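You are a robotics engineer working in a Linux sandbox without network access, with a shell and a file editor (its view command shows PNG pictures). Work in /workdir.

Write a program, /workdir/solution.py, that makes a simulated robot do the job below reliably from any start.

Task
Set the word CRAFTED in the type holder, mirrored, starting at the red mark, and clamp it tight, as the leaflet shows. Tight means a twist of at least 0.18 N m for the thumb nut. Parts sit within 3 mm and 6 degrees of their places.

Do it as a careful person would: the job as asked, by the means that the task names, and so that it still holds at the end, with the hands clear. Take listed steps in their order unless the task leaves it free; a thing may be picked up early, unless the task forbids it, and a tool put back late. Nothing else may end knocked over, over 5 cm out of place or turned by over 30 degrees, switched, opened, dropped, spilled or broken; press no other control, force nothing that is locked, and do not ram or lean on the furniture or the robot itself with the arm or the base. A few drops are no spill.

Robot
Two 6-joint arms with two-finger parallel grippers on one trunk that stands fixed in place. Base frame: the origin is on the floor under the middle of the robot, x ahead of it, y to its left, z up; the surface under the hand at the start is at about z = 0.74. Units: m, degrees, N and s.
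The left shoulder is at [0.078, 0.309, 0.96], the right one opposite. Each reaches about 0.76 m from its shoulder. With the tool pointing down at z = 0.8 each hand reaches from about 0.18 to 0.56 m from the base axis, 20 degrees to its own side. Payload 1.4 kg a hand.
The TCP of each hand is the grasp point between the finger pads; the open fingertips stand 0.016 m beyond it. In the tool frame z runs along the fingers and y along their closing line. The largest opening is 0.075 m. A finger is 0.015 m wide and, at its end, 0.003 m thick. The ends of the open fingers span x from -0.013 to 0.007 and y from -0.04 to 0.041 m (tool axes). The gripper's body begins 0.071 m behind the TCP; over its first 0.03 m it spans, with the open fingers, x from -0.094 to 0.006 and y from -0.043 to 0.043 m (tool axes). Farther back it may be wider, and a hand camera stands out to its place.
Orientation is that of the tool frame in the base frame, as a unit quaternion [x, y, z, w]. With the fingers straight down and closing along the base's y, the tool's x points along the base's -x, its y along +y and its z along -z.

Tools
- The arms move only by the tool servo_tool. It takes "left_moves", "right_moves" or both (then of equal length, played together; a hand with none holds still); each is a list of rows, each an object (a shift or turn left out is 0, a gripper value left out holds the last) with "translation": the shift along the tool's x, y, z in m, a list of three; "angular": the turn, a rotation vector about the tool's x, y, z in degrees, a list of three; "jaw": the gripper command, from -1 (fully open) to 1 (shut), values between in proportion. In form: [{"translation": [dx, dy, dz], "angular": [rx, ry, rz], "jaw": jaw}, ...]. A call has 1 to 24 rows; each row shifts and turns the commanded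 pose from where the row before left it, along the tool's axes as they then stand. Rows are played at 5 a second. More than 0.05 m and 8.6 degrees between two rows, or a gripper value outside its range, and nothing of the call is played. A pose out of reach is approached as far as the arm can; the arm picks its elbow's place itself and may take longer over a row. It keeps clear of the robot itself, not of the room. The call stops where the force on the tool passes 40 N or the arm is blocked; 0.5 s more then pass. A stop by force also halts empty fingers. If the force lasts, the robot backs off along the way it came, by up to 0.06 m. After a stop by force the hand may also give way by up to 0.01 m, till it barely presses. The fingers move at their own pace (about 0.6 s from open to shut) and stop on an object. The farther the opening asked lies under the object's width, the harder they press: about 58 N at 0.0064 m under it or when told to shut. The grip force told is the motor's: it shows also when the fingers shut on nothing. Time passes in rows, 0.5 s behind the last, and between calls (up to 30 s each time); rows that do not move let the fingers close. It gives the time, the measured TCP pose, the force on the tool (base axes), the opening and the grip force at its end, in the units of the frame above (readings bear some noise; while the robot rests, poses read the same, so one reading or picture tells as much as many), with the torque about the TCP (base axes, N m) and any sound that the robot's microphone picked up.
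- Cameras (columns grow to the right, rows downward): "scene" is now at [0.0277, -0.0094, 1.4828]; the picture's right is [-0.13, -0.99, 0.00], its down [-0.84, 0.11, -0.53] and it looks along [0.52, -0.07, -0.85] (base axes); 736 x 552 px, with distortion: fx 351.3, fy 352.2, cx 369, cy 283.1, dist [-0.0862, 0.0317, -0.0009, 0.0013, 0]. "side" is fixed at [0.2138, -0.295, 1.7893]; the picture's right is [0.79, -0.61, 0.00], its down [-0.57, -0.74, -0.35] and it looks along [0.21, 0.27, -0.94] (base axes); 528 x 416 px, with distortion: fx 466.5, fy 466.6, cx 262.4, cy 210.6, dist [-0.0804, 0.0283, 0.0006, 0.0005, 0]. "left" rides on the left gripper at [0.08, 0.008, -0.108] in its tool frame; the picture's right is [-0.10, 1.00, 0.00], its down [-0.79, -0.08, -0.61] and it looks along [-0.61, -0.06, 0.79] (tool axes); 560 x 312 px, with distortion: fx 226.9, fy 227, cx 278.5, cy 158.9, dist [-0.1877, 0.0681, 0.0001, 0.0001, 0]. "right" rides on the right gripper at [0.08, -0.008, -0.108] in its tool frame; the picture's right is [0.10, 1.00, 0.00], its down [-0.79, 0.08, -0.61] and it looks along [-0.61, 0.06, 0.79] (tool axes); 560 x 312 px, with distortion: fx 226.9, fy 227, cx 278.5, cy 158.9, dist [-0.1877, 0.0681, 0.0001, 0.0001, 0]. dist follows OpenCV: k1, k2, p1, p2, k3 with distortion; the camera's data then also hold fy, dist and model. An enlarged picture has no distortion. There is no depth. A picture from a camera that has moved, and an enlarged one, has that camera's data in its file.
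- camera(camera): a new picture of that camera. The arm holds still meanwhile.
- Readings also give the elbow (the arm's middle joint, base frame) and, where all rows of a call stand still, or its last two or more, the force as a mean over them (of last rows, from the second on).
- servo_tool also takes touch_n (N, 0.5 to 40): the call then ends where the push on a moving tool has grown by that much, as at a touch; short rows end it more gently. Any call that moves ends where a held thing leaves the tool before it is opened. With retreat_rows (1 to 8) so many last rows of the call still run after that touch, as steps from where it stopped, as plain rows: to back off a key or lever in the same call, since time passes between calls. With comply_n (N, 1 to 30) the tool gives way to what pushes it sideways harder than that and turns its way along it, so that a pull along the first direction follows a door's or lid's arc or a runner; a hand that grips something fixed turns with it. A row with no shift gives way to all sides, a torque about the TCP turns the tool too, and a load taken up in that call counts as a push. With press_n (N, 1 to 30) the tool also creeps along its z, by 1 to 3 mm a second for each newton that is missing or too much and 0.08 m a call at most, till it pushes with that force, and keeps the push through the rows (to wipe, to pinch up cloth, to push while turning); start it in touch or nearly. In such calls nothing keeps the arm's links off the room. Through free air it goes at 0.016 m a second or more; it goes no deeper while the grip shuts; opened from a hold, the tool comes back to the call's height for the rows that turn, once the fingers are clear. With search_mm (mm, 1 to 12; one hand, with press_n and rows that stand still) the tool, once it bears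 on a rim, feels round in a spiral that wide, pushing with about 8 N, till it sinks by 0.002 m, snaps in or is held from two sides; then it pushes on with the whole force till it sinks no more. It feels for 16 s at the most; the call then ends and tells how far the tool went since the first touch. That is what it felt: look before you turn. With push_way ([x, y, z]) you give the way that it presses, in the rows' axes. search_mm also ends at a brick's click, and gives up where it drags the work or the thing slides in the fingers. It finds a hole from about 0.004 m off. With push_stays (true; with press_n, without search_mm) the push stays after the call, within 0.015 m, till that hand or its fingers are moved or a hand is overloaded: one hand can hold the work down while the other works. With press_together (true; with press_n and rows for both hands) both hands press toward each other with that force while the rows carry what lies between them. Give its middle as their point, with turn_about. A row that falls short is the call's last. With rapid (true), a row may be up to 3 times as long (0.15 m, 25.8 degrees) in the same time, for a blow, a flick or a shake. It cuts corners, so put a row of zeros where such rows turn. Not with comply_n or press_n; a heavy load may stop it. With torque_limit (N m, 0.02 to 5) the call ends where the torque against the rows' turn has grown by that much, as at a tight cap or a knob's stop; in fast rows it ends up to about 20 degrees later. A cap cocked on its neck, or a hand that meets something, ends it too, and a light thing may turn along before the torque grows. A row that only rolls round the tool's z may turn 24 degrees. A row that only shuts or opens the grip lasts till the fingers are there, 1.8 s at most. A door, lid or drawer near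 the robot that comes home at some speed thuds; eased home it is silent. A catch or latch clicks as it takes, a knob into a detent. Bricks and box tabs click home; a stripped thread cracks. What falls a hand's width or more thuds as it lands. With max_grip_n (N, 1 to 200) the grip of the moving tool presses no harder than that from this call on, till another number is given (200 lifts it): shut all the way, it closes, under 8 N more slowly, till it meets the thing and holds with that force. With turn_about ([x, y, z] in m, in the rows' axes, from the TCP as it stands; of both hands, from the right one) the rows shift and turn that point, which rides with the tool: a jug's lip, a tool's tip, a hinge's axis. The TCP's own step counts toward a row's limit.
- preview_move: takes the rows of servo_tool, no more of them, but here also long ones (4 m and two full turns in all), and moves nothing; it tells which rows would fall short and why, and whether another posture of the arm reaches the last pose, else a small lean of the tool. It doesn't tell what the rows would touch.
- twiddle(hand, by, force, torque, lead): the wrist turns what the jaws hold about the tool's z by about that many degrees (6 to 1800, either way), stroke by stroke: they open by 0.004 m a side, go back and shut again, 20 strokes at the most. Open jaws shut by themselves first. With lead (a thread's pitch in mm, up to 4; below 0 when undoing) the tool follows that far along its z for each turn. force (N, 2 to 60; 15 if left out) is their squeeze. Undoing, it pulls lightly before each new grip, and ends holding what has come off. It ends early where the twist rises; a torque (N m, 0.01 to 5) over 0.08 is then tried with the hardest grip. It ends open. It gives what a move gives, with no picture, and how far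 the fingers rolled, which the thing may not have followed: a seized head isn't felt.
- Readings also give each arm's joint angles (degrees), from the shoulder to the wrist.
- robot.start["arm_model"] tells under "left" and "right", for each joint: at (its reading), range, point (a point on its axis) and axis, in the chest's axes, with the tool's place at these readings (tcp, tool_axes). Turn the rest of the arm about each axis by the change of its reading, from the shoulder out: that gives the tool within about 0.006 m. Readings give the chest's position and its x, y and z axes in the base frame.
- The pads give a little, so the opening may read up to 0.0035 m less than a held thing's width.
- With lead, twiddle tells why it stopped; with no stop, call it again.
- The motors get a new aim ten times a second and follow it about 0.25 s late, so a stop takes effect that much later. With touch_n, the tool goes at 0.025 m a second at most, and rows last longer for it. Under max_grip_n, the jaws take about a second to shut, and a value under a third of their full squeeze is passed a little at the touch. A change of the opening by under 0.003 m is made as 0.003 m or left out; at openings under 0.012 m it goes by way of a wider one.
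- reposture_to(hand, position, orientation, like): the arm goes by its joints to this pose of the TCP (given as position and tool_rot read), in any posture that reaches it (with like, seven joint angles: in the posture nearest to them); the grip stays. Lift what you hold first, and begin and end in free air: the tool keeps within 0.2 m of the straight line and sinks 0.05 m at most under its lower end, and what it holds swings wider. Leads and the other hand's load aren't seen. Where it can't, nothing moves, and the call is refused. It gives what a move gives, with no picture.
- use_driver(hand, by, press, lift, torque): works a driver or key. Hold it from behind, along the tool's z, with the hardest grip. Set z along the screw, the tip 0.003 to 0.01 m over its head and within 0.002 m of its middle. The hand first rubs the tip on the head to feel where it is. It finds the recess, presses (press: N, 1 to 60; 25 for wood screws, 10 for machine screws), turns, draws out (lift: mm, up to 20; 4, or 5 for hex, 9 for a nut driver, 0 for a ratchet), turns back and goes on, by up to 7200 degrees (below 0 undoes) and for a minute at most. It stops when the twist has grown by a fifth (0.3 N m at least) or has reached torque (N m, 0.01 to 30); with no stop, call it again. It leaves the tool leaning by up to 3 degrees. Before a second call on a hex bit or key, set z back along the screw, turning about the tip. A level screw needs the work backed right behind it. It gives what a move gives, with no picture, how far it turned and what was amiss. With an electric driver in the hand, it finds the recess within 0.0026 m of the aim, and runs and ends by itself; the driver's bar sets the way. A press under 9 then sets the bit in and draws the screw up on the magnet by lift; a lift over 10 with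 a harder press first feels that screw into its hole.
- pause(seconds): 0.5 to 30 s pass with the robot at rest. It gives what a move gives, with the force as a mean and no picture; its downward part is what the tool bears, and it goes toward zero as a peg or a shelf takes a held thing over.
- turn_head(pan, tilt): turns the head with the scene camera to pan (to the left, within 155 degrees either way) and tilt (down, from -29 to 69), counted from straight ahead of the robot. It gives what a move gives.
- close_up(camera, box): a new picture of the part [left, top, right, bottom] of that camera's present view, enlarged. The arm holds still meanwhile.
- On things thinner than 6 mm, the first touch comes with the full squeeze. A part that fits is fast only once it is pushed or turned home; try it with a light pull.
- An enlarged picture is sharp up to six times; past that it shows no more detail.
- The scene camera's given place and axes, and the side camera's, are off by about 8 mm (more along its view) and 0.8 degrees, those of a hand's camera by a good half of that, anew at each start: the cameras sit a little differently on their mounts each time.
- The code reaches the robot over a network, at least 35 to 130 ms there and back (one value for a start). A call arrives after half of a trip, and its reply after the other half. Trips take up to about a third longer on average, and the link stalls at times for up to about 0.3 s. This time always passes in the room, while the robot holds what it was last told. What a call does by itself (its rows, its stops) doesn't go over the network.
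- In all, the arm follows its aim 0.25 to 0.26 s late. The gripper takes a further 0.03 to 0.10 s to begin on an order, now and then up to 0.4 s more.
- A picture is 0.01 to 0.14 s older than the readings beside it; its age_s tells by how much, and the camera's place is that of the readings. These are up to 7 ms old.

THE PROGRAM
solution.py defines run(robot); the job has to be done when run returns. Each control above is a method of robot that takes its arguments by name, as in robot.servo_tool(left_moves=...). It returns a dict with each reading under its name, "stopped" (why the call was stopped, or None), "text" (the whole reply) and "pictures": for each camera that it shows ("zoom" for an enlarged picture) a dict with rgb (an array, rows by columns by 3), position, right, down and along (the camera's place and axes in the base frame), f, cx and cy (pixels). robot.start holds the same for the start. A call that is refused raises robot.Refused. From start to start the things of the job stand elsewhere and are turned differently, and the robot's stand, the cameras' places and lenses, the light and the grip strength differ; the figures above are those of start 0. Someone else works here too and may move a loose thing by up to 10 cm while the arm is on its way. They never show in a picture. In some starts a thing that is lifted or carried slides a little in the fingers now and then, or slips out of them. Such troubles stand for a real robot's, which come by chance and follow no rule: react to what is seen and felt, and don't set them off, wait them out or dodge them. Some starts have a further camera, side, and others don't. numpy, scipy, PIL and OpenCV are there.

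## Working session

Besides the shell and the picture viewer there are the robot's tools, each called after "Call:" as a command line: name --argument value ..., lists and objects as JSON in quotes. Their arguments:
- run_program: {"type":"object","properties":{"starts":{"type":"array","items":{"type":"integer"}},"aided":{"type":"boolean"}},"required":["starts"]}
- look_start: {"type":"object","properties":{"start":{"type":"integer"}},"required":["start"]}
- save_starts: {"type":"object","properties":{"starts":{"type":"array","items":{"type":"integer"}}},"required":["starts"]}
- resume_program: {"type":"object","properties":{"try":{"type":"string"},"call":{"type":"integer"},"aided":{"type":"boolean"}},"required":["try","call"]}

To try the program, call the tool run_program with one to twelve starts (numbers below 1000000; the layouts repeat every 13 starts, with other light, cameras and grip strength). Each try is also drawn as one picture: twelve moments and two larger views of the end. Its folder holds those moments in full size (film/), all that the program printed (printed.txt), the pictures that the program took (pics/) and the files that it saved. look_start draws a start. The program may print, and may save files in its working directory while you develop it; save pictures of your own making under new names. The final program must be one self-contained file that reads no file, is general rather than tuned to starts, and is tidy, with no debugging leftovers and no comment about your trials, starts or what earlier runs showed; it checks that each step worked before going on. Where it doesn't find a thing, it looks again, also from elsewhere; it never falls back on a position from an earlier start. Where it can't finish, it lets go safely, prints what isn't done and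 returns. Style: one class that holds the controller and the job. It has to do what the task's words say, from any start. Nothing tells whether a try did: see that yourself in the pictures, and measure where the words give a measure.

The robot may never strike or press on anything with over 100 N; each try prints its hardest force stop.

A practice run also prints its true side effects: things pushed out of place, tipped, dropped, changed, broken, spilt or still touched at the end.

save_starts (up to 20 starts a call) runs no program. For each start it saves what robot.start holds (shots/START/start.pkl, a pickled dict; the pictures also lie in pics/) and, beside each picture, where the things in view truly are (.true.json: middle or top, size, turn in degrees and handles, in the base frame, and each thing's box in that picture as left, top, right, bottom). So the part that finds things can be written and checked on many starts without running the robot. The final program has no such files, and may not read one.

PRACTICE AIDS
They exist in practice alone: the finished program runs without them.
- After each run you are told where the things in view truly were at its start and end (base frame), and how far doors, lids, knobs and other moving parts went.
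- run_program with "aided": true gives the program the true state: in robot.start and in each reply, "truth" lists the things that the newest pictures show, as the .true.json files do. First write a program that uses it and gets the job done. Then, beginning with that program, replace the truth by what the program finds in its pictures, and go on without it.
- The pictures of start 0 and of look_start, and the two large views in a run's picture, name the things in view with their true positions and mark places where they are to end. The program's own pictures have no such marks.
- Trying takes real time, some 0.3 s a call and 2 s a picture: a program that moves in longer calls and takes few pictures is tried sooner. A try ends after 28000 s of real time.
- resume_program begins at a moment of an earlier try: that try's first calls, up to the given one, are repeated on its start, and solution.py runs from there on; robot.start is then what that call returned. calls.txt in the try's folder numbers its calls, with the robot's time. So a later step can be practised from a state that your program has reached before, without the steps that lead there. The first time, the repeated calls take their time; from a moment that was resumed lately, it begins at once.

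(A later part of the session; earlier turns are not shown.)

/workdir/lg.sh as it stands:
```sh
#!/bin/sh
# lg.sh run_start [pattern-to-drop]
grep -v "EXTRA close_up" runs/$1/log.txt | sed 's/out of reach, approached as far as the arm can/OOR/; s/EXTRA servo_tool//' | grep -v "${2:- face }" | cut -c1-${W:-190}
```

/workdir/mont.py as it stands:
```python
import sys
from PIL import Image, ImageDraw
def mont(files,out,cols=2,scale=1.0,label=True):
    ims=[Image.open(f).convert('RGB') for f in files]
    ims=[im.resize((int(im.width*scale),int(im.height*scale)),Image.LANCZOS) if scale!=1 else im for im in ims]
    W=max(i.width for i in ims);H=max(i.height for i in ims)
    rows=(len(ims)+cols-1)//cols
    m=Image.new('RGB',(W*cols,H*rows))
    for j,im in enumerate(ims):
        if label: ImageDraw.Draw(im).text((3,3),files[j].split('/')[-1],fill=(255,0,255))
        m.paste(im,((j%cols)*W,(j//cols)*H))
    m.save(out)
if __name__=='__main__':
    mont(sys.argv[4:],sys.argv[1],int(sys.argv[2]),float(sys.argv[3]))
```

Call:
run_program --starts '[106,107,108,109,110,111,112,113,114,115,116,117]'

```text
start 106: the program ran to its end; ended at 2119 s after 1071 calls; force stops 0; side effects: none; picture: runs/061_start106/film.png
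truly, at the start (base frame, m): type holder middle [0.503, 0.021, 0.758], turned -91.0 degrees; brass letter c middle [0.519, 0.34, 0.761], turned -93.0 degrees; brass letter r middle [0.691, 0.289, 0.755], turned -115.0 degrees; brass letter a middle [0.404, 0.225, 0.748], turned -109.0 degrees; brass letter f middle [0.563, 0.14, 0.755], turned 61.0 degrees; brass letter t middle [0.498, 0.18, 0.761], turned -8.0 degrees; brass letter e middle [0.485, 0.327, 0.761], turned 22.0 degrees; brass letter d middle [0.573, 0.21, 0.761], turned 172.0 degrees; blank spacer middle [0.566, -0.086, 0.752], turned -63.0 degrees; clamp plate middle [0.575, -0.235, 0.756], turned -90.0 degrees; thumb nut middle [0.505, -0.23, 0.751], turned 90.0 degrees; thumb nut middle [0.43, -0.024, 0.745], turned 42.0 degrees; yellow duster middle [0.541, 0.534, 0.75], its own corners [[0.682, 0.457, 0.741], [0.616, 0.642, 0.741], [0.437, 0.636, 0.743], [0.431, 0.46, 0.741]], 58% lying open; clamp plate board middle [0.54, -0.235, 0.747], turned -90.0 degrees; brass letter p middle [0.459, 0.285, 0.761], turned 81.0 degrees; brass letter g middle [0.512, 0.278, 0.761], turned -102.0 degrees
truly, at the end (base frame, m): type holder middle [0.503, 0.021, 0.758], turned -91.0 degrees; brass letter c middle [0.503, -0.03, 0.765], turned -91.0 degrees; brass letter r middle [0.503, -0.015, 0.765], turned -91.0 degrees; brass letter a middle [0.503, 0.001, 0.765], turned -91.0 degrees; brass letter f middle [0.504, 0.016, 0.765], turned -91.0 degrees; brass letter t middle [0.504, 0.029, 0.765], turned -91.0 degrees; brass letter e middle [0.504, 0.043, 0.765], turned -91.0 degrees; brass letter d middle [0.504, 0.057, 0.765], turned -91.0 degrees; blank spacer middle [0.505, 0.072, 0.762],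 turned -89.0 degrees; clamp plate middle [0.504, 0.021, 0.764], turned -91.0 degrees; thumb nut middle [0.505, 0.118, 0.771], turned 39.0 degrees; thumb nut middle [0.503, -0.076, 0.771], turned -58.0 degrees; brass letter p middle [0.459, 0.285, 0.761], turned 81.0 degrees; yellow duster middle [0.541, 0.534, 0.75], its own corners [[0.682, 0.457, 0.741], [0.616, 0.642, 0.741], [0.437, 0.636, 0.743], [0.431, 0.46, 0.741]], 58% lying open; brass letter g middle [0.512, 0.278, 0.761], turned -102.0 degrees; letter board middle [0.512, 0.278, 0.743], turned -97.0 degrees
cpu 273; setbacks 0:  []

start 107: the program ran to its end; ended at 2411 s after 1111 calls; force stops 0; side effects: none; picture: runs/061_start107/film.png
truly, at the start (base frame, m): type holder middle [0.524, -0.179, 0.758], turned -91.0 degrees; brass letter c middle [0.523, 0.205, 0.749], turned 2.0 degrees; brass letter r middle [0.738, 0.117, 0.755], turned 106.0 degrees; brass letter a middle [0.413, -0.091, 0.755], turned 79.0 degrees; brass letter f middle [0.562, 0.016, 0.761], turned -119.0 degrees; brass letter t middle [0.534, -0.028, 0.761], turned -14.0 degrees; brass letter e middle [0.485, 0.095, 0.761], turned -120.0 degrees; brass letter d middle [0.587, 0.056, 0.761], turned 4.0 degrees; blank spacer middle [0.399, -0.138, 0.752], turned 95.0 degrees; clamp plate middle [0.575, -0.436, 0.756], turned -89.0 degrees; thumb nut middle [0.505, -0.432, 0.751], turned 91.0 degrees; thumb nut middle [0.416, -0.527, 0.745], turned 121.0 degrees; yellow duster middle [0.541, 0.334, 0.75], its own corners [[0.682, 0.257, 0.741], [0.617, 0.442, 0.741], [0.438, 0.436, 0.743], [0.431, 0.259, 0.741]], 58% lying open; clamp plate board middle [0.54, -0.437, 0.747], turned -89.0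 degrees; brass letter p middle [0.487, 0.065, 0.761], turned 89.0 degrees
truly, at the end (base frame, m): type holder middle [0.523, -0.179, 0.758], turned -91.0 degrees; brass letter c middle [0.523, -0.23, 0.765], turned -91.0 degrees; brass letter r middle [0.523, -0.215, 0.765], turned -91.0 degrees; brass letter a middle [0.524, -0.199, 0.765], turned -92.0 degrees; brass letter f middle [0.524, -0.184, 0.765], turned -92.0 degrees; brass letter t middle [0.524, -0.171, 0.765], turned -92.0 degrees; brass letter e middle [0.525, -0.158, 0.765], turned -92.0 degrees; brass letter d middle [0.525, -0.143, 0.765], turned -92.0 degrees; blank spacer middle [0.526, -0.129, 0.762], turned 89.0 degrees; clamp plate middle [0.525, -0.179, 0.764], turned 88.0 degrees; thumb nut middle [0.522, -0.276, 0.771], turned -11.0 degrees; thumb nut middle [0.527, -0.082, 0.771], turned 25.0 degrees; clamp plate board middle [0.539, -0.437, 0.747], turned -89.0 degrees; yellow duster middle [0.541, 0.334, 0.75], its own corners [[0.682, 0.257, 0.741], [0.617, 0.442, 0.741], [0.438, 0.436, 0.743], [0.431, 0.259, 0.741]], 58% lying open
cpu 478; setbacks 1: the plate doesn't go over the studs x1 []

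start 108: the program ran to its end; ended at 2054 s after 992 calls; force stops 0; side effects: none; picture: runs/061_start108/film.png
truly, at the start (base frame, m): type holder middle [0.491, -0.081, 0.758], turned -81.0 degrees; brass letter c middle [0.542, 0.257, 0.761], turned 5.0 degrees; brass letter r middle [0.611, 0.257, 0.761], turned 131.0 degrees; brass letter a middle [0.412, 0.043, 0.755], turned 125.0 degrees; brass letter f middle [0.603, -0.04, 0.755], turned -104.0 degrees; brass letter t middle [0.531, 0.102, 0.761], turned 159.0 degrees; brass letter e middle [0.419, 0.133, 0.755], turned -124.0 degrees; brass letter d middle [0.653, 0.156, 0.748], turned 146.0 degrees; blank spacer middle [0.707, -0.307, 0.752], turned 170.0 degrees; clamp plate middle [0.575, -0.365, 0.756], turned -99.0 degrees; thumb nut middle [0.507, -0.349, 0.751], turned 81.0 degrees; thumb nut middle [0.414, -0.254, 0.745], turned 33.0 degrees; yellow duster middle [0.541, 0.434, 0.75], its own corners [[0.682, 0.357, 0.741], [0.617, 0.542, 0.741], [0.438, 0.536, 0.743], [0.431, 0.359, 0.741]], 58% lying open; clamp plate board middle [0.541, -0.36, 0.747], turned -99.0 degrees; brass letter p middle [0.499, 0.157, 0.761], turned 92.0 degrees; brass letter g middle [0.552, 0.16, 0.761], turned -91.0 degrees
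truly, at the end (base frame, m): type holder middle [0.491, -0.081, 0.758], turned -81.0 degrees; brass letter c middle [0.499, -0.131, 0.765], turned -81.0 degrees; brass letter r middle [0.497, -0.116, 0.765], turned -81.0 degrees; brass letter a middle [0.494, -0.1, 0.765], turned -81.0 degrees; brass letter f middle [0.492, -0.086, 0.765], turned -81.0 degrees; brass letter t middle [0.49, -0.073, 0.765], turned -81.0 degrees; brass letter e middle [0.488, -0.06, 0.765], turned -81.0 degrees; brass letter d middle [0.486, -0.046, 0.765], turned -81.0 degrees; blank spacer middle [0.484, -0.031, 0.763], turned -80.0 degrees; clamp plate middle [0.491, -0.081, 0.764], turned -81.0 degrees; thumb nut middle [0.476, 0.015, 0.771], turned -13.0 degrees; thumb nut middle [0.507, -0.177, 0.771], turned -56.0 degrees; yellow duster middle [0.541, 0.434, 0.75], its own corners [[0.682, 0.357, 0.741], [0.617, 0.542, 0.741], [0.438, 0.536, 0.743], [0.431, 0.359, 0.741]], 58% lying open; clamp plate board middle [0.541, -0.36, 0.747], turned -99.0 degrees
cpu 298; setbacks 1: the left arm stopped in row 12 (left hand): the held thing left the tool; the commanded pose is now the measured one x1 []

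start 109: the program ran to its end; ended at 2878 s after 1341 calls; force stops 1, the hardest at 40 N; side effects: none; picture: runs/061_start109/film.png
truly, at the start (base frame, m): type holder middle [0.512, -0.127, 0.758], turned -93.0 degrees; brass letter c middle [0.569, 0.169, 0.761], turned 167.0 degrees; brass letter r middle [0.648, 0.185, 0.755], turned 142.0 degrees; brass letter a middle [0.421, -0.073, 0.755], turned -94.0 degrees; brass letter f middle [0.598, 0.062, 0.761], turned -22.0 degrees; brass letter t middle [0.541, 0.028, 0.761], turned -80.0 degrees; brass letter e middle [0.437, 0.169, 0.746], turned -5.0 degrees; brass letter d middle [0.65, 0.005, 0.755], turned 57.0 degrees; blank spacer middle [0.712, -0.459, 0.752], turned 90.0 degrees; clamp plate middle [0.572, -0.387, 0.756], turned -89.0 degrees; thumb nut middle [0.502, -0.383, 0.751], turned 91.0 degrees; thumb nut middle [0.439, -0.204, 0.745], turned 155.0 degrees; yellow duster middle [0.541, 0.384, 0.75], its own corners [[0.682, 0.307, 0.741], [0.617, 0.492, 0.741], [0.438, 0.486, 0.743], [0.431, 0.309, 0.741]], 58% lying open; clamp plate board middle [0.537, -0.387, 0.747], turned -89.0 degrees; brass letter p middle [0.479, 0.116, 0.761], turned 87.0 degrees; brass letter g middle [0.532, 0.115, 0.761], turned -96.0 degrees
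truly, at the end (base frame, m): type holder middle [0.513, -0.128, 0.758], turned -93.0 degrees; brass letter c middle [0.511, -0.178, 0.765], turned -93.0 degrees; brass letter r middle [0.512, -0.163, 0.765], turned -93.0 degrees; brass letter a middle [0.512, -0.147, 0.765], turned -93.0 degrees; brass letter f middle [0.513, -0.133, 0.765], turned -93.0 degrees; brass letter t middle [0.514, -0.12, 0.765], turned -93.0 degrees; brass letter e middle [0.515, -0.106, 0.765], turned -93.0 degrees; brass letter d middle [0.515, -0.092, 0.765], turned -93.0 degrees; blank spacer middle [0.516, -0.078, 0.762], turned -92.0 degrees; clamp plate middle [0.513, -0.127, 0.764], turned 87.0 degrees; thumb nut middle [0.519, -0.031, 0.771], turned -10.0 degrees; thumb nut middle [0.508, -0.224, 0.771], turned 53.0 degrees; clamp plate board middle [0.539, -0.387, 0.747], turned -89.0 degrees; yellow duster middle [0.541, 0.384, 0.75], its own corners [[0.682, 0.307, 0.741], [0.617, 0.492, 0.741], [0.438, 0.486, 0.743], [0.431, 0.309, 0.741]], 58% lying open
cpu 510; setbacks 3: the R isn't where it was x1; the right arm stopped in row 10 (right hand): the force on the tool passed its limit at 40 N (the readings are from after the stop); the commanded pose is now the measured one x1; something stops the hand above the brass x1 []

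start 110: the program ran to its end; ended at 2425 s after 1080 calls; force stops 0; side effects: none; picture: runs/061_start110/film.png
truly, at the start (base frame, m): type holder middle [0.519, -0.082, 0.758], turned -92.0 degrees; brass letter c middle [0.563, 0.3, 0.761], turned 112.0 degrees; brass letter r middle [0.661, 0.253, 0.755], turned -94.0 degrees; brass letter a middle [0.474, 0.161, 0.761], turned 75.0 degrees; brass letter f middle [0.66, 0.039, 0.755], turned -86.0 degrees; brass letter t middle [0.514, 0.072, 0.747], turned -155.0 degrees; brass letter e middle [0.475, 0.239, 0.761], turned -8.0 degrees; brass letter d middle [0.727, 0.156, 0.755], turned 89.0 degrees; blank spacer middle [0.647, -0.258, 0.752], turned -128.0 degrees; clamp plate middle [0.575, -0.335, 0.756], turned -90.0 degrees; thumb nut middle [0.505, -0.33, 0.751], turned 90.0 degrees; thumb nut middle [0.448, -0.133, 0.745], turned 18.0 degrees; yellow duster middle [0.541, 0.434, 0.75], its own corners [[0.682, 0.357, 0.741], [0.617, 0.542, 0.741], [0.438, 0.536, 0.743], [0.431, 0.359, 0.741]], 58% lying open; clamp plate board middle [0.54, -0.335, 0.747], turned -90.0 degrees; brass letter p middle [0.493, 0.195, 0.761], turned 93.0 degrees; brass letter g middle [0.546, 0.199, 0.761], turned -90.0 degrees
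truly, at the end (base frame, m): type holder middle [0.519, -0.082, 0.758], turned -92.0 degrees; brass letter c middle [0.518, -0.133, 0.765], turned -92.0 degrees; brass letter r middle [0.518, -0.118, 0.765], turned -92.0 degrees; brass letter a middle [0.519, -0.102, 0.765], turned -92.0 degrees; brass letter f middle [0.52, -0.087, 0.765], turned -92.0 degrees; brass letter t middle [0.52, -0.074, 0.765], turned -92.0 degrees; brass letter e middle [0.521, -0.061, 0.765], turned -93.0 degrees; brass letter d middle [0.521, -0.046, 0.765], turned -92.0 degrees; blank spacer middle [0.522, -0.031, 0.763], turned -93.0 degrees; clamp plate middle [0.52, -0.083, 0.764], turned 87.0 degrees; thumb nut middle [0.524, 0.015, 0.771], turned 20.0 degrees; thumb nut middle [0.516, -0.179, 0.771], turned -85.0 degrees; yellow duster middle [0.541, 0.434, 0.75], its own corners [[0.682, 0.357, 0.741], [0.617, 0.542, 0.741], [0.438, 0.536, 0.743], [0.431, 0.359, 0.741]], 58% lying open; clamp plate board middle [0.54, -0.335, 0.747], turned -90.0 degrees; brass letter p middle [0.494, 0.195, 0.761], turned 93.0 degrees
cpu 408; setbacks 2: the R isn't where it was x1; something stops the hand above the D x1 []

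start 111: the program ran to its end; ended at 2327 s after 1037 calls; force stops 0; side effects: none; picture: runs/061_start111/film.png
truly, at the start (base frame, m): type holder middle [0.515, -0.08, 0.758], turned -90.0 degrees; brass letter c middle [0.528, 0.25, 0.761], turned -97.0 degrees; brass letter r middle [0.655, 0.205, 0.755], turned -101.0 degrees; brass letter a middle [0.437, 0.16, 0.761], turned -122.0 degrees; brass letter f middle [0.651, 0.059, 0.755], turned 175.0 degrees; brass letter t middle [0.514, 0.057, 0.749], turned -174.0 degrees; brass letter e middle [0.476, 0.261, 0.761], turned -106.0 degrees; brass letter d middle [0.719, 0.174, 0.755], turned 164.0 degrees; blank spacer middle [0.668, -0.253, 0.752], turned -176.0 degrees; clamp plate middle [0.572, -0.346, 0.756], turned -92.0 degrees; thumb nut middle [0.502, -0.339, 0.751], turned 88.0 degrees; thumb nut middle [0.412, -0.198, 0.745], turned -27.0 degrees; yellow duster middle [0.541, 0.434, 0.75], its own corners [[0.682, 0.357, 0.741], [0.617, 0.542, 0.741], [0.438, 0.536, 0.743], [0.431, 0.359, 0.741]], 58% lying open; brass letter p middle [0.464, 0.2, 0.761], turned 77.0 degrees; clamp plate board middle [0.537, -0.345, 0.747], turned -92.0 degrees; brass letter g middle [0.516, 0.189, 0.761], turned -106.0 degrees
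truly, at the end (base frame, m): type holder middle [0.515, -0.08, 0.758], turned -90.0 degrees; brass letter c middle [0.516, -0.131, 0.765], turned -90.0 degrees; brass letter r middle [0.516, -0.116, 0.765], turned -90.0 degrees; brass letter a middle [0.516, -0.1, 0.765], turned -90.0 degrees; brass letter f middle [0.516, -0.085, 0.765], turned -90.0 degrees; brass letter t middle [0.516, -0.072, 0.765], turned -90.0 degrees; brass letter e middle [0.516, -0.059, 0.765], turned -90.0 degrees; brass letter d middle [0.516, -0.044, 0.765], turned -90.0 degrees; blank spacer middle [0.516, -0.03, 0.762], turned -90.0 degrees; clamp plate middle [0.517, -0.08, 0.764], turned 90.0 degrees; thumb nut middle [0.516, 0.017, 0.771], turned 21.0 degrees; thumb nut middle [0.516, -0.177, 0.771], turned -122.0 degrees; yellow duster middle [0.541, 0.434, 0.75], its own corners [[0.682, 0.357, 0.741], [0.617, 0.542, 0.741], [0.438, 0.536, 0.743], [0.431, 0.359, 0.741]], 58% lying open; clamp plate board middle [0.537, -0.345, 0.747], turned -92.0 degrees; brass letter p middle [0.464, 0.2, 0.761], turned 77.0 degrees
cpu 400; setbacks 0:  []

start 112: the program ran to its end; ended at 2186 s after 1097 calls; force stops 0; side effects: none; picture: runs/061_start112/film.png
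truly, at the start (base frame, m): type holder middle [0.536, 0.023, 0.758], turned -94.0 degrees; brass letter c middle [0.521, 0.315, 0.761], turned -39.0 degrees; brass letter r middle [0.654, 0.285, 0.748], turned -173.0 degrees; brass letter a middle [0.422, 0.146, 0.755], turned 36.0 degrees; brass letter f middle [0.6, 0.166, 0.761], turned -113.0 degrees; brass letter t middle [0.54, 0.203, 0.761], turned 89.0 degrees; brass letter e middle [0.403, 0.274, 0.755], turned -11.0 degrees; brass letter d middle [0.603, 0.241, 0.761], turned -1.0 degrees; blank spacer middle [0.45, -0.101, 0.752], turned -166.0 degrees; clamp plate middle [0.574, -0.257, 0.756], turned -85.0 degrees; thumb nut middle [0.504, -0.258, 0.751], turned 95.0 degrees; thumb nut middle [0.365, -0.126, 0.745], turned -15.0 degrees; clamp plate board middle [0.539, -0.26, 0.747], turned -85.0 degrees; yellow duster middle [0.541, 0.534, 0.75], its own corners [[0.682, 0.457, 0.741], [0.617, 0.642, 0.741], [0.438, 0.636, 0.743], [0.431, 0.459, 0.741]], 58% lying open; brass letter p middle [0.487, 0.265, 0.761], turned 89.0 degrees; brass letter g middle [0.54, 0.265, 0.761], turned -94.0 degrees
truly, at the end (base frame, m): type holder middle [0.536, 0.023, 0.758], turned -94.0 degrees; brass letter c middle [0.533, -0.028, 0.765], turned -94.0 degrees; brass letter r middle [0.534, -0.013, 0.765], turned -94.0 degrees; brass letter a middle [0.535, 0.003, 0.765], turned -94.0 degrees; brass letter f middle [0.536, 0.018, 0.765], turned -94.0 degrees; brass letter t middle [0.537, 0.031, 0.765], turned -94.0 degrees; brass letter e middle [0.538, 0.044, 0.765], turned -94.0 degrees; brass letter d middle [0.539, 0.058, 0.765], turned -94.0 degrees; blank spacer middle [0.54, 0.073, 0.762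], turned -94.0 degrees; clamp plate middle [0.537, 0.023, 0.764], turned -94.0 degrees; thumb nut middle [0.543, 0.119, 0.771], turned 49.0 degrees; thumb nut middle [0.53, -0.074, 0.771], turned -116.0 degrees; brass letter p middle [0.487, 0.265, 0.761], turned 89.0 degrees; yellow duster middle [0.541, 0.534, 0.75], its own corners [[0.682, 0.457, 0.741], [0.617, 0.642, 0.741], [0.438, 0.636, 0.743], [0.431, 0.459, 0.741]], 58% lying open; brass letter g middle [0.54, 0.265, 0.761], turned -94.0 degrees; letter board middle [0.54, 0.265, 0.743], turned -90.0 degrees
cpu 327; setbacks 2: no hand can get at the brass x1; the left arm stopped in row 4 (left hand): the held thing left the tool; the commanded pose is now the measured one x1 []

start 113: the program ran to its end; ended at 2386 s after 1056 calls; force stops 0; side effects: none; picture: runs/061_start113/film.png
truly, at the start (base frame, m): type holder middle [0.54, 0.021, 0.758], turned -95.0 degrees; brass letter c middle [0.56, 0.361, 0.761], turned -160.0 degrees; brass letter r middle [0.587, 0.305, 0.761], turned -1.0 degrees; brass letter a middle [0.433, 0.191, 0.749], turned 104.0 degrees; brass letter f middle [0.657, 0.091, 0.755], turned -5.0 degrees; brass letter t middle [0.558, 0.184, 0.761], turned -137.0 degrees; brass letter e middle [0.383, 0.306, 0.755], turned -84.0 degrees; brass letter d middle [0.597, 0.269, 0.761], turned -85.0 degrees; blank spacer middle [0.428, -0.262, 0.752], turned 44.0 degrees; clamp plate middle [0.577, -0.25, 0.756], turned -89.0 degrees; thumb nut middle [0.506, -0.246, 0.751], turned 91.0 degrees; thumb nut middle [0.337, -0.111, 0.745], turned -145.0 degrees; brass letter p middle [0.491, 0.269, 0.761], turned 89.0 degrees; clamp plate board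 middle [0.542, -0.25, 0.747], turned -89.0 degrees; brass letter g middle [0.544, 0.269, 0.761], turned -94.0 degrees; letter board middle [0.544, 0.269, 0.743], turned -90.0 degrees
truly, at the end (base frame, m): type holder middle [0.54, 0.021, 0.758], turned -94.0 degrees; brass letter c middle [0.537, -0.03, 0.765], turned -94.0 degrees; brass letter r middle [0.538, -0.015, 0.765], turned -94.0 degrees; brass letter a middle [0.539, 0.001, 0.765], turned -94.0 degrees; brass letter f middle [0.54, 0.016, 0.765], turned -94.0 degrees; brass letter t middle [0.541, 0.029, 0.765], turned -94.0 degrees; brass letter e middle [0.542, 0.042, 0.765], turned -94.0 degrees; brass letter d middle [0.543, 0.057, 0.765], turned -94.0 degrees; blank spacer middle [0.545, 0.071, 0.763], turned 87.0 degrees; clamp plate middle [0.541, 0.02, 0.764], turned -94.0 degrees; thumb nut middle [0.533, -0.076, 0.771], turned 138.0 degrees; thumb nut middle [0.548, 0.117, 0.771], turned 131.0 degrees; brass letter p middle [0.491, 0.269, 0.761], turned 89.0 degrees; yellow duster middle [0.541, 0.534, 0.75], its own corners [[0.682, 0.457, 0.741], [0.616, 0.642, 0.741], [0.437, 0.636, 0.743], [0.431, 0.46, 0.741]], 58% lying open; brass letter g middle [0.544, 0.269, 0.761], turned -94.0 degrees; letter board middle [0.544, 0.269, 0.743], turned -90.0 degrees
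cpu 525; setbacks 2: the A is not to be seen x1; the grip on the nut is wrong x1 []

start 114: the program ran to its end; ended at 2248 s after 1083 calls; force stops 0; side effects: none; picture: runs/061_start114/film.png
truly, at the start (base frame, m): type holder middle [0.497, -0.175, 0.758], turned -90.0 degrees; brass letter c middle [0.559, 0.162, 0.761], turned 116.0 degrees; brass letter r middle [0.661, 0.156, 0.749], turned -80.0 degrees; brass letter a middle [0.432, 0.029, 0.755], turned 78.0 degrees; brass letter f middle [0.596, -0.149, 0.755], turned -6.0 degrees; brass letter t middle [0.556, -0.013, 0.761], turned -50.0 degrees; brass letter e middle [0.43, 0.157, 0.755], turned 171.0 degrees; brass letter d middle [0.67, 0.041, 0.755], turned 103.0 degrees; blank spacer middle [0.637, -0.295, 0.752], turned -154.0 degrees; clamp plate middle [0.575, -0.435, 0.756], turned -90.0 degrees; thumb nut middle [0.505, -0.43, 0.751], turned 90.0 degrees; thumb nut middle [0.403, -0.258, 0.745], turned -64.0 degrees; yellow duster middle [0.541, 0.334, 0.75], its own corners [[0.682, 0.257, 0.741], [0.617, 0.442, 0.741], [0.438, 0.436, 0.743], [0.431, 0.259, 0.741]], 58% lying open; clamp plate board middle [0.54, -0.435, 0.747], turned -90.0 degrees; brass letter p middle [0.487, 0.065, 0.761], turned 89.0 degrees; brass letter g middle [0.54, 0.065, 0.761], turned -94.0 degrees
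truly, at the end (base frame, m): type holder middle [0.497, -0.175, 0.758], turned -90.0 degrees; brass letter c middle [0.498, -0.226, 0.765], turned -90.0 degrees; brass letter r middle [0.498, -0.211, 0.765], turned -90.0 degrees; brass letter a middle [0.498, -0.195, 0.765], turned -90.0 degrees; brass letter f middle [0.498, -0.18, 0.765], turned -90.0 degrees; brass letter t middle [0.498, -0.167, 0.765], turned -90.0 degrees; brass letter e middle [0.498, -0.154, 0.765], turned -90.0 degrees; brass letter d middle [0.498, -0.139, 0.765], turned -90.0 degrees; blank spacer middle [0.498, -0.123, 0.763], turned -89.0 degrees; clamp plate middle [0.498, -0.175, 0.764], turned 90.0 degrees; thumb nut middle [0.498, -0.078, 0.771], turned -8.0 degrees; thumb nut middle [0.498, -0.272, 0.771], turned -170.0 degrees; clamp plate board middle [0.542, -0.435, 0.747], turned -90.0 degrees; yellow duster middle [0.541, 0.334, 0.75], its own corners [[0.682, 0.257, 0.741], [0.617, 0.442, 0.741], [0.438, 0.436, 0.743], [0.431, 0.259, 0.741]], 58% lying open
cpu 325; setbacks 0:  []

start 115: the program ran to its end; ended at 1940 s after 970 calls; force stops 0; side effects: none; picture: runs/061_start115/film.png
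truly, at the start (base frame, m): type holder middle [0.48, -0.08, 0.758], turned -83.0 degrees; brass letter c middle [0.553, 0.305, 0.747], turned 80.0 degrees; brass letter r middle [0.557, 0.229, 0.761], turned 34.0 degrees; brass letter a middle [0.483, 0.109, 0.761], turned -159.0 degrees; brass letter f middle [0.562, -0.041, 0.755], turned 2.0 degrees; brass letter t middle [0.519, 0.112, 0.761], turned 87.0 degrees; brass letter e middle [0.47, 0.238, 0.761], turned -96.0 degrees; brass letter d middle [0.67, 0.194, 0.755], turned -157.0 degrees; blank spacer middle [0.56, 0.047, 0.752], turned 92.0 degrees; clamp plate middle [0.575, -0.335, 0.756], turned -90.0 degrees; thumb nut middle [0.505, -0.33, 0.751], turned 90.0 degrees; thumb nut middle [0.4, -0.211, 0.745], turned 131.0 degrees; yellow duster middle [0.541, 0.434, 0.75], its own corners [[0.682, 0.357, 0.741], [0.617, 0.542, 0.741], [0.438, 0.536, 0.743], [0.431, 0.359, 0.741]], 58% lying open; clamp plate board middle [0.54, -0.335, 0.747], turned -90.0 degrees; brass letter p middle [0.468, 0.176, 0.761], turned 87.0 degrees; brass letter g middle [0.521, 0.174, 0.761], turned -96.0 degrees
truly, at the end (base frame, m): type holder middle [0.48, -0.08, 0.758], turned -83.0 degrees; brass letter c middle [0.487, -0.13, 0.765], turned -83.0 degrees; brass letter r middle [0.485, -0.116, 0.765], turned -83.0 degrees; brass letter a middle [0.483, -0.1, 0.765], turned -83.0 degrees; brass letter f middle [0.482, -0.085, 0.765], turned -83.0 degrees; brass letter t middle [0.48, -0.072, 0.765], turned -83.0 degrees; brass letter e middle [0.478, -0.059, 0.765], turned -84.0 degrees; brass letter d middle [0.477, -0.045, 0.765], turned -84.0 degrees; blank spacer middle [0.475, -0.029, 0.763], turned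 96.0 degrees; clamp plate middle [0.481, -0.079, 0.764], turned 97.0 degrees; thumb nut middle [0.47, 0.016, 0.771], turned 1.0 degrees; thumb nut middle [0.492, -0.176, 0.771], turned 32.0 degrees; yellow duster middle [0.541, 0.434, 0.75], its own corners [[0.682, 0.357, 0.741], [0.617, 0.542, 0.741], [0.438, 0.536, 0.743], [0.431, 0.359, 0.741]], 58% lying open; clamp plate board middle [0.54, -0.335, 0.747], turned -90.0 degrees; brass letter p middle [0.468, 0.176, 0.761], turned 87.0 degrees
cpu 228; setbacks 0:  []

start 116: the program ran to its end; ended at 2219 s after 1077 calls; force stops 0; side effects: none; picture: runs/061_start116/film.png
truly, at the start (base frame, m): type holder middle [0.505, -0.083, 0.758], turned -91.0 degrees; brass letter c middle [0.538, 0.257, 0.761], turned 75.0 degrees; brass letter r middle [0.699, 0.245, 0.755], turned -3.0 degrees; brass letter a middle [0.498, 0.07, 0.761], turned 109.0 degrees; brass letter f middle [0.64, -0.01, 0.755], turned -89.0 degrees; brass letter t middle [0.533, 0.105, 0.761], turned 92.0 degrees; brass letter e middle [0.474, 0.26, 0.761], turned 80.0 degrees; brass letter d middle [0.691, 0.203, 0.755], turned 6.0 degrees; blank spacer middle [0.416, -0.138, 0.752], turned 15.0 degrees; clamp plate middle [0.571, -0.348, 0.756], turned -85.0 degrees; thumb nut middle [0.501, -0.349, 0.751], turned 95.0 degrees; thumb nut middle [0.458, -0.382, 0.749], turned 155.0 degrees; yellow duster middle [0.541, 0.434, 0.75], its own corners [[0.682, 0.357, 0.741], [0.617, 0.542, 0.741], [0.438, 0.536, 0.743], [0.431, 0.359, 0.741]], 58% lying open; clamp plate board middle [0.536, -0.351, 0.747], turned -85.0 degrees; brass letter p middle [0.477, 0.164, 0.761], turned 92.0 degrees
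truly, at the end (base frame, m): type holder middle [0.505, -0.084, 0.758], turned -91.0 degrees; brass letter c middle [0.505, -0.134, 0.765], turned -91.0 degrees; brass letter r middle [0.505, -0.12, 0.765], turned -91.0 degrees; brass letter a middle [0.505, -0.103, 0.765], turned -91.0 degrees; brass letter f middle [0.505, -0.089, 0.765], turned -91.0 degrees; brass letter t middle [0.505, -0.076, 0.765], turned -91.0 degrees; brass letter e middle [0.506, -0.062, 0.765], turned -91.0 degrees; brass letter d middle [0.506, -0.048, 0.765], turned -91.0 degrees; blank spacer middle [0.506, -0.034, 0.762], turned 89.0 degrees; clamp plate middle [0.505, -0.084, 0.764], turned 89.0 degrees; thumb nut middle [0.504, -0.181, 0.771], turned -6.0 degrees; thumb nut middle [0.507, 0.013, 0.771], turned 171.0 degrees; yellow duster middle [0.541, 0.434, 0.75], its own corners [[0.682, 0.357, 0.741], [0.617, 0.542, 0.741], [0.438, 0.536, 0.743], [0.431, 0.359, 0.741]], 58% lying open; clamp plate board middle [0.537, -0.352, 0.747], turned -85.0 degrees; brass letter p middle [0.477, 0.164, 0.761], turned 92.0 degrees
cpu 257; setbacks 1: the plate doesn't go over the studs x1 []

start 117: the program ran to its end; ended at 2271 s after 1046 calls; force stops 0; side effects: none; picture: runs/061_start117/film.png
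truly, at the start (base frame, m): type holder middle [0.501, -0.076, 0.758], turned -95.0 degrees; brass letter c middle [0.577, 0.231, 0.761], turned -21.0 degrees; brass letter r middle [0.648, 0.182, 0.755], turned -161.0 degrees; brass letter a middle [0.408, 0.007, 0.755], turned 15.0 degrees; brass letter f middle [0.655, 0.124, 0.755], turned 46.0 degrees; brass letter t middle [0.56, 0.11, 0.761], turned 84.0 degrees; brass letter e middle [0.415, 0.222, 0.755], turned -82.0 degrees; brass letter d middle [0.593, 0.165, 0.761], turned -85.0 degrees; blank spacer middle [0.657, -0.394, 0.752], turned -180.0 degrees; clamp plate middle [0.575, -0.335, 0.756], turned -90.0 degrees; thumb nut middle [0.505, -0.33, 0.751], turned 90.0 degrees; thumb nut middle [0.384, -0.284, 0.745], turned -113.0 degrees; clamp plate board middle [0.54, -0.335, 0.747], turned -90.0 degrees; yellow duster middle [0.541, 0.434, 0.75], its own corners [[0.682, 0.357, 0.741], [0.617, 0.542, 0.741], [0.438, 0.536, 0.743], [0.431, 0.359, 0.741]], 58% lying open; brass letter p middle [0.487, 0.165, 0.761], turned 88.0 degrees; brass letter g middle [0.54, 0.165, 0.761], turned -95.0 degrees
truly, at the end (base frame, m): type holder middle [0.501, -0.076, 0.758], turned -95.0 degrees; brass letter c middle [0.496, -0.127, 0.765], turned -95.0 degrees; brass letter r middle [0.498, -0.112, 0.765], turned -95.0 degrees; brass letter a middle [0.499, -0.096, 0.765], turned -95.0 degrees; brass letter f middle [0.501, -0.081, 0.765], turned -95.0 degrees; brass letter t middle [0.502, -0.068, 0.765], turned -95.0 degrees; brass letter e middle [0.504, -0.055, 0.765], turned -95.0 degrees; brass letter d middle [0.505, -0.041, 0.765], turned -95.0 degrees; blank spacer middle [0.506, -0.027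, 0.762], turned -94.0 degrees; clamp plate middle [0.502, -0.077, 0.764], turned 84.0 degrees; thumb nut middle [0.511, 0.02, 0.771], turned 39.0 degrees; thumb nut middle [0.492, -0.173, 0.771], turned 146.0 degrees; yellow duster middle [0.541, 0.434, 0.75], its own corners [[0.682, 0.357, 0.741], [0.617, 0.542, 0.741], [0.438, 0.536, 0.743], [0.431, 0.359, 0.741]], 58% lying open; clamp plate board middle [0.542, -0.335, 0.747], turned -90.0 degrees; brass letter p middle [0.487, 0.165, 0.761], turned 88.0 degrees
cpu 309; setbacks 2: something stops the hand above the F x1; the fingers don't get to the T x1 []
```

```bash
cd /workdir; for s in 106 107 108 109 110 111 112 113 114 115 116 117; do echo "== $s: $(grep -c wriggled runs/061_start$s/log.txt) wriggles; seated: $(grep 'plate seated' runs/061_start$s/log.txt | awk '{print $5}' | tr '\n' ' ')"; done; for s in 107 116; do echo == $s; W=150 ./lg.sh 061_start$s | grep -A60 "advance plate" | grep -v "stud" | head -52; done
```

```text
== 106: 1 wriggles; seated: 0.76 0.8 0.65 0.72 0.76 0.75 
== 107: 7 wriggles; seated: 0.83 0.74 0.68 0.73 0.67 0.68 
== 108: 1 wriggles; seated: 0.8 0.74 0.75 0.73 0.74 0.74 
== 109: 1 wriggles; seated: 0.74 0.72 0.72 0.7 0.72 0.7 
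== 110: 2 wriggles; seated: 0.79 0.72 0.67 0.69 0.72 0.71 
== 111: 1 wriggles; seated: 0.8 0.76 0.75 0.77 0.77 0.76 
== 112: 1 wriggles; seated: 0.69 0.68 0.7 0.68 0.69 0.68 
== 113: 1 wriggles; seated: 0.73 0.73 0.69 0.7 0.71 0.7 0.69 
== 114: 1 wriggles; seated: 0.76 0.74 0.68 0.7 0.67 0.69 
== 115: 1 wriggles; seated: 0.75 0.69 0.67 0.67 0.66 0.68 
== 116: 7 wriggles; seated: 0.85 0.74 0.75 0.71 0.73 0.71 0.73 
== 117: 1 wriggles; seated: 0.73 0.71 0.71 0.67 0.69 0.7 
== 107
[468 t960] advance plate upright right direct [-14.0, 67.0, 47.0, 58.0, -19.0, 77.0]
[474 t979] take plate [ 0.9 -0.5  1.3]
[485 t1015] line_up plate [-2.5 -1.1 11.5 -2.5  1.2 -0.1]
[487 t1020] line_up plate [ 0.8 -0.3 17.6 -0.  -0.2  0.1]
[489 t1031] line_up plate [ 0.5 -0.6 10.9 -0.3 -0.   0. ]
[493 t1052] wriggled [ 0.4 -0.9  7.1 -0.9  0.2 -0.5]
[500 t1080] line_up plate [ 0.6 -0.  11.5  0.1 -0.  -0.1]
[504 t1102] wriggled [-1.6 -0.5 -0.6 -0.1 -3.1 -0.3]
[507 t1108] line_up plate [ 0.5 -0.6 11.1 -0.1 -0.   0.1]
[511 t1122] wriggled [-0.5 -1.1  6.8 -0.8  0.4 -0.2]
[514 t1128] line_up plate [ 0.8 -0.6 12.3  0.  -0.3  0.2]
[518 t1141] wriggled [ 0.1 -0.7  7.1 -0.6  0.  -0.5]
[523 t1161] line_up plate [ 1.1 -0.6 11.6 -0.1 -0.2  0.2]
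[529 t1180] line_up plate [ 0.6  0.1 11.7  0.  -0.2 -0.2]
[533 t1194] wriggled [-0.5 -1.   7.  -0.7  0.2 -0.2]
[538 t1207] line_up plate [ 0.8  0.5 11.3 -0.1 -0.3 -0. ]
[542 t1221] wriggled [-0.1  0.7  7.3 -0.5  0.  -0.2]
[557 t1254] plate 0.237 0.92 0.754 0.0
[558 t1254] survey 6 []
[558 t1254] advance plate upright right direct [-11.0, 67.0, 49.0, 56.0, -24.0, 80.0]
[563 t1269] take plate [-1.2  0.1 -3.8]
[565 t1273] take plate [-1.   0.7  0.2]
[575 t1304] line_up plate [-1.  -1.4 12.5 -1.7 -0.3  0.7]
[578 t1320] line_up plate [-0.6  2.  18.   0.4  0.3 -0.4]
[581 t1336] line_up plate [ 0.2 -0.8 15.8 -0.5 -0.1 -0.1]
[586 t1352] line_up plate [ 0.6  0.6 13.2  0.4  0.1  0.2]
[590 t1366] wriggled [-1.   0.   0.2 -1.1  0.1 -0.4]
[598 t1380] plate seated 0.83 []
[601 t1380] survey 5 [('unknown', 'u', 0.0)]
[601 t1380] advance nut upright right direct [-18.0, 47.0, 87.0, 28.0, 5.0, -16.0]
[606 t1394] take nut [0.  0.5 0.1]
[615 t1414] line_up nut [-0.1 -0.9  6.6 -0.2 -0.   0.1]
[618 t1424] line_up nut [-0.4 -0.2  7.2 -0.1  0.1 -0. ]
[620 t1430] nut lowered [-0.1  1.7  3.6] 0.0036
[624 t1438] line_up nut [-0.1  0.3  8.  -0.1  0.2  0. ]
[626 t1443] nut lowered [ 0.2  0.3 -0.4] -0.0002
[633 t1452] plate seated 0.74 []
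[634 t1452] survey 4 []
[634 t1452] advance nut upright right direct [-34.0, 43.0, 97.0, 30.0, 13.0, -61.0]
[640 t1467] take nut [ 0.6  1.1 -0.9]
[652 t1509] line_up nut [-0.6  1.5 11.8  0.4  0.4 -0.1]
[654 t1528] line_up nut [-0.6  0.5  9.3  0.3  0.1 -0. ]
[656 t1545] nut lowered [ 0.1 -0.3 -0.1] -0.0001
[663 t1568] plate seated 0.68 []
[664 t1568] survey 3 [('unknown', 'u', 0.0)]
[740 t1845] heights [33.0, 32.8, 32.4, 31.8, 31.4, 30.8, 30.2, 29.6, 29.1, 28.5, 28.3]
[767 t1879] twists 0.06 [0.03, -0.01, 0.07, 0.05, 0.04, 0.02, 0.07, 0.07, 0.05, -0.01, 0.03, 0.06, 0.05, 0.1, 0.03, 0.03, 0.06, 0.02, 0.04, 0.05, 0.06
[772 t1888] stroke 0.1 27.3766
[798 t1912] twists 0.06 [0.03, 0.03, 0.04, 0.03, 0.04, 0.04, 0.06, 0.03, 0.05, 0.02, 0.03, 0.05, 0.04, 0.03, 0.06, 0.04, 0.04, 0.03, 0.05, 0.05, 0.05,
[803 t1921] stroke 0.06 26.7335
[811 t1930] twists 0.06 [0.07, 0.13, 0.15, 0.21, 0.26, 0.34]
[815 t1934] stroke 0.34 26.3802
== 116
[413 t850] advance plate upright right direct [-4.0, 66.0, 50.0, 61.0, -18.0, 86.0]
[419 t871] take plate [-1.4 -0.5 -1.1]
[429 t895] line_up plate [ 0.2 -0.4 14.6 -0.2  0.5 -0.3]
[431 t900] line_up plate [ 0.1 -1.  10.2 -0.1 -0.3  0.3]
[438 t922] line_up plate [-0.4  1.6 12.8 -0.4  0.5  0.1]
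[440 t928] line_up plate [ 0.2  0.4 11.8 -0.1 -0.1  0.2]
[444 t942] wriggled [ 0.6 -0.1  7.8 -0.3 -0.2 -0.3]
[447 t947] line_up plate [ 1.1  0.3 10.9 -0.1  0.1 -0.1]
[450 t956] line_up plate [ 0.7 -0.2 10.9 -0.3  0.1 -0.2]
[454 t970] wriggled [ 1.2 -0.7  7.9 -0.5  0.  -0.2]
[460 t987] line_up plate [-0.4 -0.2 10.9 -0.2  0.   0.1]
[464 t1001] wriggled [ 0.1 -0.6  7.7 -0.4  0.  -0.2]
[467 t1006] line_up plate [ 0.8  0.4 10.9 -0.2  0.1  0. ]
[471 t1020] wriggled [ 1.  -0.   7.8 -0.2  0.  -0.3]
[474 t1026] line_up plate [-0.4  0.7 12.3 -0.1 -0.2  0.2]
[476 t1031] line_up plate [-0.1 -0.1 11.1 -0.3  0.1 -0. ]
[480 t1045] wriggled [ 0.3 -0.6  7.7 -0.3  0.   0. ]
[485 t1058] line_up plate [ 0.9  0.2 10.2 -0.1 -0.2 -0.1]
[489 t1072] wriggled [ 0.7 -0.2  7.6 -0.4 -0.  -0.4]
[505 t1102] plate 0.231 0.84 0.754 0.1
[507 t1102] survey 6 [('nut', 'u', 0.37)]
[507 t1102] advance plate upright right direct [-6.0, 67.0, 49.0, 62.0, -13.0, 85.0]
[513 t1124] take plate [-0.8  0.4 -0.5]
[524 t1152] line_up plate [ 0.2 -0.9 16.7  0.3 -0.   0.3]
[526 t1157] line_up plate [-1.  -0.3  9.9 -0.5  0.4 -0.2]
[530 t1171] wriggled [ 0.  -0.3  1.6 -0.8 -0.3  0.2]
[537 t1182] plate seated 0.85 []
[539 t1182] survey 5 [('nut', 'u', 0.38)]
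[539 t1182] advance nut upright right direct [-8.0, 46.0, 90.0, 30.0, 7.0, -16.0]
[544 t1198] take nut [ 2.   0.3 -0.1]
[546 t1203] take nut [ 1.1 -0.2  1. ]
[557 t1227] line_up nut [ 0.2 -1.1  6.4 -0.4  0.1  0.1]
[563 t1246] line_up nut [-0.3 -0.8  5.4 -0.3 -0.3  0.2]
[565 t1251] nut lowered [ 0.2 -1.3  3.9] 0.0036
[570 t1266] line_up nut [-0.   0.8  8.6  0.2  0.1 -0.2]
[572 t1272] nut lowered [ 0.4  0.6 -0.7] -0.0002
[579 t1284] plate seated 0.74 []
[580 t1284] survey 4 [('nut', 'u', 0.38)]
[583 t1292] inspected nut nut upright 0.52 lean 12 0.752 None
[583 t1292] advance nut upright right (array([0.29, 0.16]), 105) [-12.0, 43.0, 96.0, 32.0, 4.0, -13.0]
[586 t1300] look r nut ok 0.58 251 item [ 0.5  0.1 -0.8 -3.3 -4.5 -7.8] tool [-3.  -0.4  3.9  0.2  0.6  0.6]
[588 t1304] take nut [-0.5  0.2  0.4]
[603 t1333] plate seated 0.75 []
[604 t1333] survey 4 [('nut', 'u', 0.55)]
[607 t1343] inspected nut nut upright 0.6 lean 0 0.745 None
[607 t1343] advance nut upright right direct [61.0, 57.0, 71.0, 37.0, 15.0, -38.0]
[615 t1364] take nut [ 0.3  0.7 -0.7]
[626 t1396] line_up nut [-0.4  1.1  8.4  0.4 -0.2 -0.9]
[631 t1417] line_up nut [ 0.5 -0.4  6.5  0.3 -0.5  0. ]
[633 t1426] nut lowered [-0.2  2.  -1.1] 0.0004
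[640 t1443] plate seated 0.71 []
[640 t1443] survey 3 []
```

```bash
cd /workdir && for d in runs/04[0-9]_start*; do [ -f $d/log.txt ] && n=$(grep -c wriggled $d/log.txt) && [ $n -gt 0 ] && echo -n "${d#runs/}:$n "; done; echo; for s in 106 108 109 110 111 112 113 114 115 117; do W=150 ./lg.sh 061_start$s | grep -B1 "wriggled" | cut -d']' -f2- | tr '\n' '|'; W=150 ./lg.sh 061_start$s | grep "advance plate" | cut -d' ' -f6-; done; ls runs/061_start116/ | grep -E "v04(29|40|44|50|54|64)"
```

```text
047_start45:13 048_start45:10 049_start45:14 
 line_up plate [ 0.5 -0.4 13.3 -0.3  0.1  0. ]| wriggled [ 0.3  0.3  0.2 -0.5 -0.2 -0.3]|right direct [1.0, 68.0, 49.0, 62.0, 31.0, -91.0]
 line_up plate [ 0.5 -0.2  9.7 -0.6 -0.1  0.2]| wriggled [-0.4 -0.5 -1.7 -0.9 -0.1  0.2]|right direct [-9.0, 65.0, 51.0, 60.0, 16.0, -88.0]
 line_up plate [ 0.1 -0.4 11.5 -0.3 -0.2 -0. ]| wriggled [ 0.2 -0.7  2.  -0.6  0.1  0.3]|right direct [-9.0, 61.0, 58.0, 52.0, -16.0, 81.0]
 line_up plate [ 0.5 -0.6 10.5 -0.6  0.   0.1]| wriggled [-0.2  1.6  8.4 -0.2  0.1 -0.8]|--| line_up plate [ 0.6 -0.  10.  -0.3 -0.1 -0.1]| wriggled [-0.  -0.5  1.1 -0.2 -0.2 -0.1]|right direct [-2.0, 70.0, 42.0, 68.0, -19.0, 88.0]
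 line_up plate [ 0.2  0.6 12.5 -0.4  0.2 -0. ]| wriggled [ 0.4  0.5 -0.6 -0.2 -0.6  0.3]|right direct [-6.0, 65.0, 51.0, 61.0, -13.0, 88.0]
 line_up plate [-0.8  0.4 12.6  0.1 -0.  -0.1]| wriggled [ 0.4  0.4  1.3 -0.6  0.1  0.2]|right direct [-2.0, 72.0, 41.0, 71.0, 36.0, -101.0]
 line_up plate [-0.2  0.2 10.2 -0.6  0.1  0. ]| wriggled [ 0.6 -0.4  1.6 -0.8 -0.3 -0. ]|right direct [-1.0, 72.0, 40.0, 69.0, 35.0, -94.0]
 line_up plate [ 0.4 -0.  11.3  0.1 -0.1 -0.1]| wriggled [ 0.8 -0.7  2.5 -0.6  0.7  0.1]|right direct [-13.0, 65.0, 51.0, 55.0, -19.0, 76.0]
 line_up plate [ 0.6 -0.7 11.6 -0.1 -0.1  0. ]| wriggled [ 0.7 -0.5  2.2 -0.3 -0.1 -0.1]|right direct [-4.0, 64.0, 53.0, 58.0, -12.0, 83.0]
 line_up plate [ 1.1 -0.4 10.  -0.5 -0.1 -0.1]| wriggled [ 1.5 -0.5  2.3 -0.2 -0.8 -0. ]|right direct [-4.0, 66.0, 49.0, 63.0, -14.0, 86.0]
v0429_held_plate.jpg
v0429_look_holder.jpg
v0440_held_plate.jpg
v0440_look_holder.jpg
v0444_held_plate.jpg
v0444_look_holder.jpg
v0450_held_plate.jpg
v0450_look_holder.jpg
v0454_held_plate.jpg
v0454_look_holder.jpg
v0464_held_plate.jpg
v0464_look_holder.jpg
```

```bash
cd /workdir && R=runs/061_start116; python3 mont.py m.png 2 1.4 $R/v0440_held_plate.jpg $R/v0444_held_plate.jpg $R/v0526_held_plate.jpg $R/v0530_held_plate.jpg; for d in runs/03*_start* runs/04[0-6]_start*; do [ -f $d/log.txt ] && n=$(grep -c -E "wriggled|lowered \[" $d/log.txt) && m=$(grep -c wriggled $d/log.txt) && echo -n "${d#runs/}:$m "; done; ls runs | tr '\n' ' ' | cut -c1-1500
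```

```text
002_start2 003_start2 004_start2 005_start2 006_start0 006_start1 006_start7 007_start0 007_start10 007_start11 007_start12 007_start3 007_start5 007_start6 007_start7 007_start8 007_start9 008_start0 009_start0 010_start0 011_start0 013_start0 014_start0 015_start0 016_start0 017_start0 018_start0 019_start0 020_start0 021_start0 021_start2 022_start2 023_start2 024_start3 025_start1 025_start10 025_start11 025_start12 025_start2 025_start3 025_start4 025_start5 025_start6 025_start7 025_start8 025_start9 026_start13 026_start14 026_start15 026_start16 026_start17 026_start18 026_start19 026_start20 026_start21 026_start23 027_start21 027_start22 027_start24 027_start25 027_start26 027_start27 027_start28 027_start29 028_start26 029_start13 030_start13 031_start13 032_start13 033_start30 033_start31 033_start32 033_start33 033_start34 033_start35 034_start32 035_start31 036_start31 037_start36 037_start37 037_start38 037_start39 037_start40 037_start41 037_start42 037_start43 041_start37 042_start18 043_start37 044_start37 045_start43 045_start44 045_start45 045_start46 045_start47 045_start48 045_start49 045_start50 046_start50 047_start45 048_start45 049_start45 050_start100 050_start101 050_start102 050_start103 050_start104 050_start105 051_start47 052_start47 053_start47 054_start47 055_start47 056_start47 057_start47 058_start47 059_start47 060_start47 061_start106 061_start107 061_start108 061_start109 061_start110 061_start111 061_start112 061_start113 061_start114 0
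```

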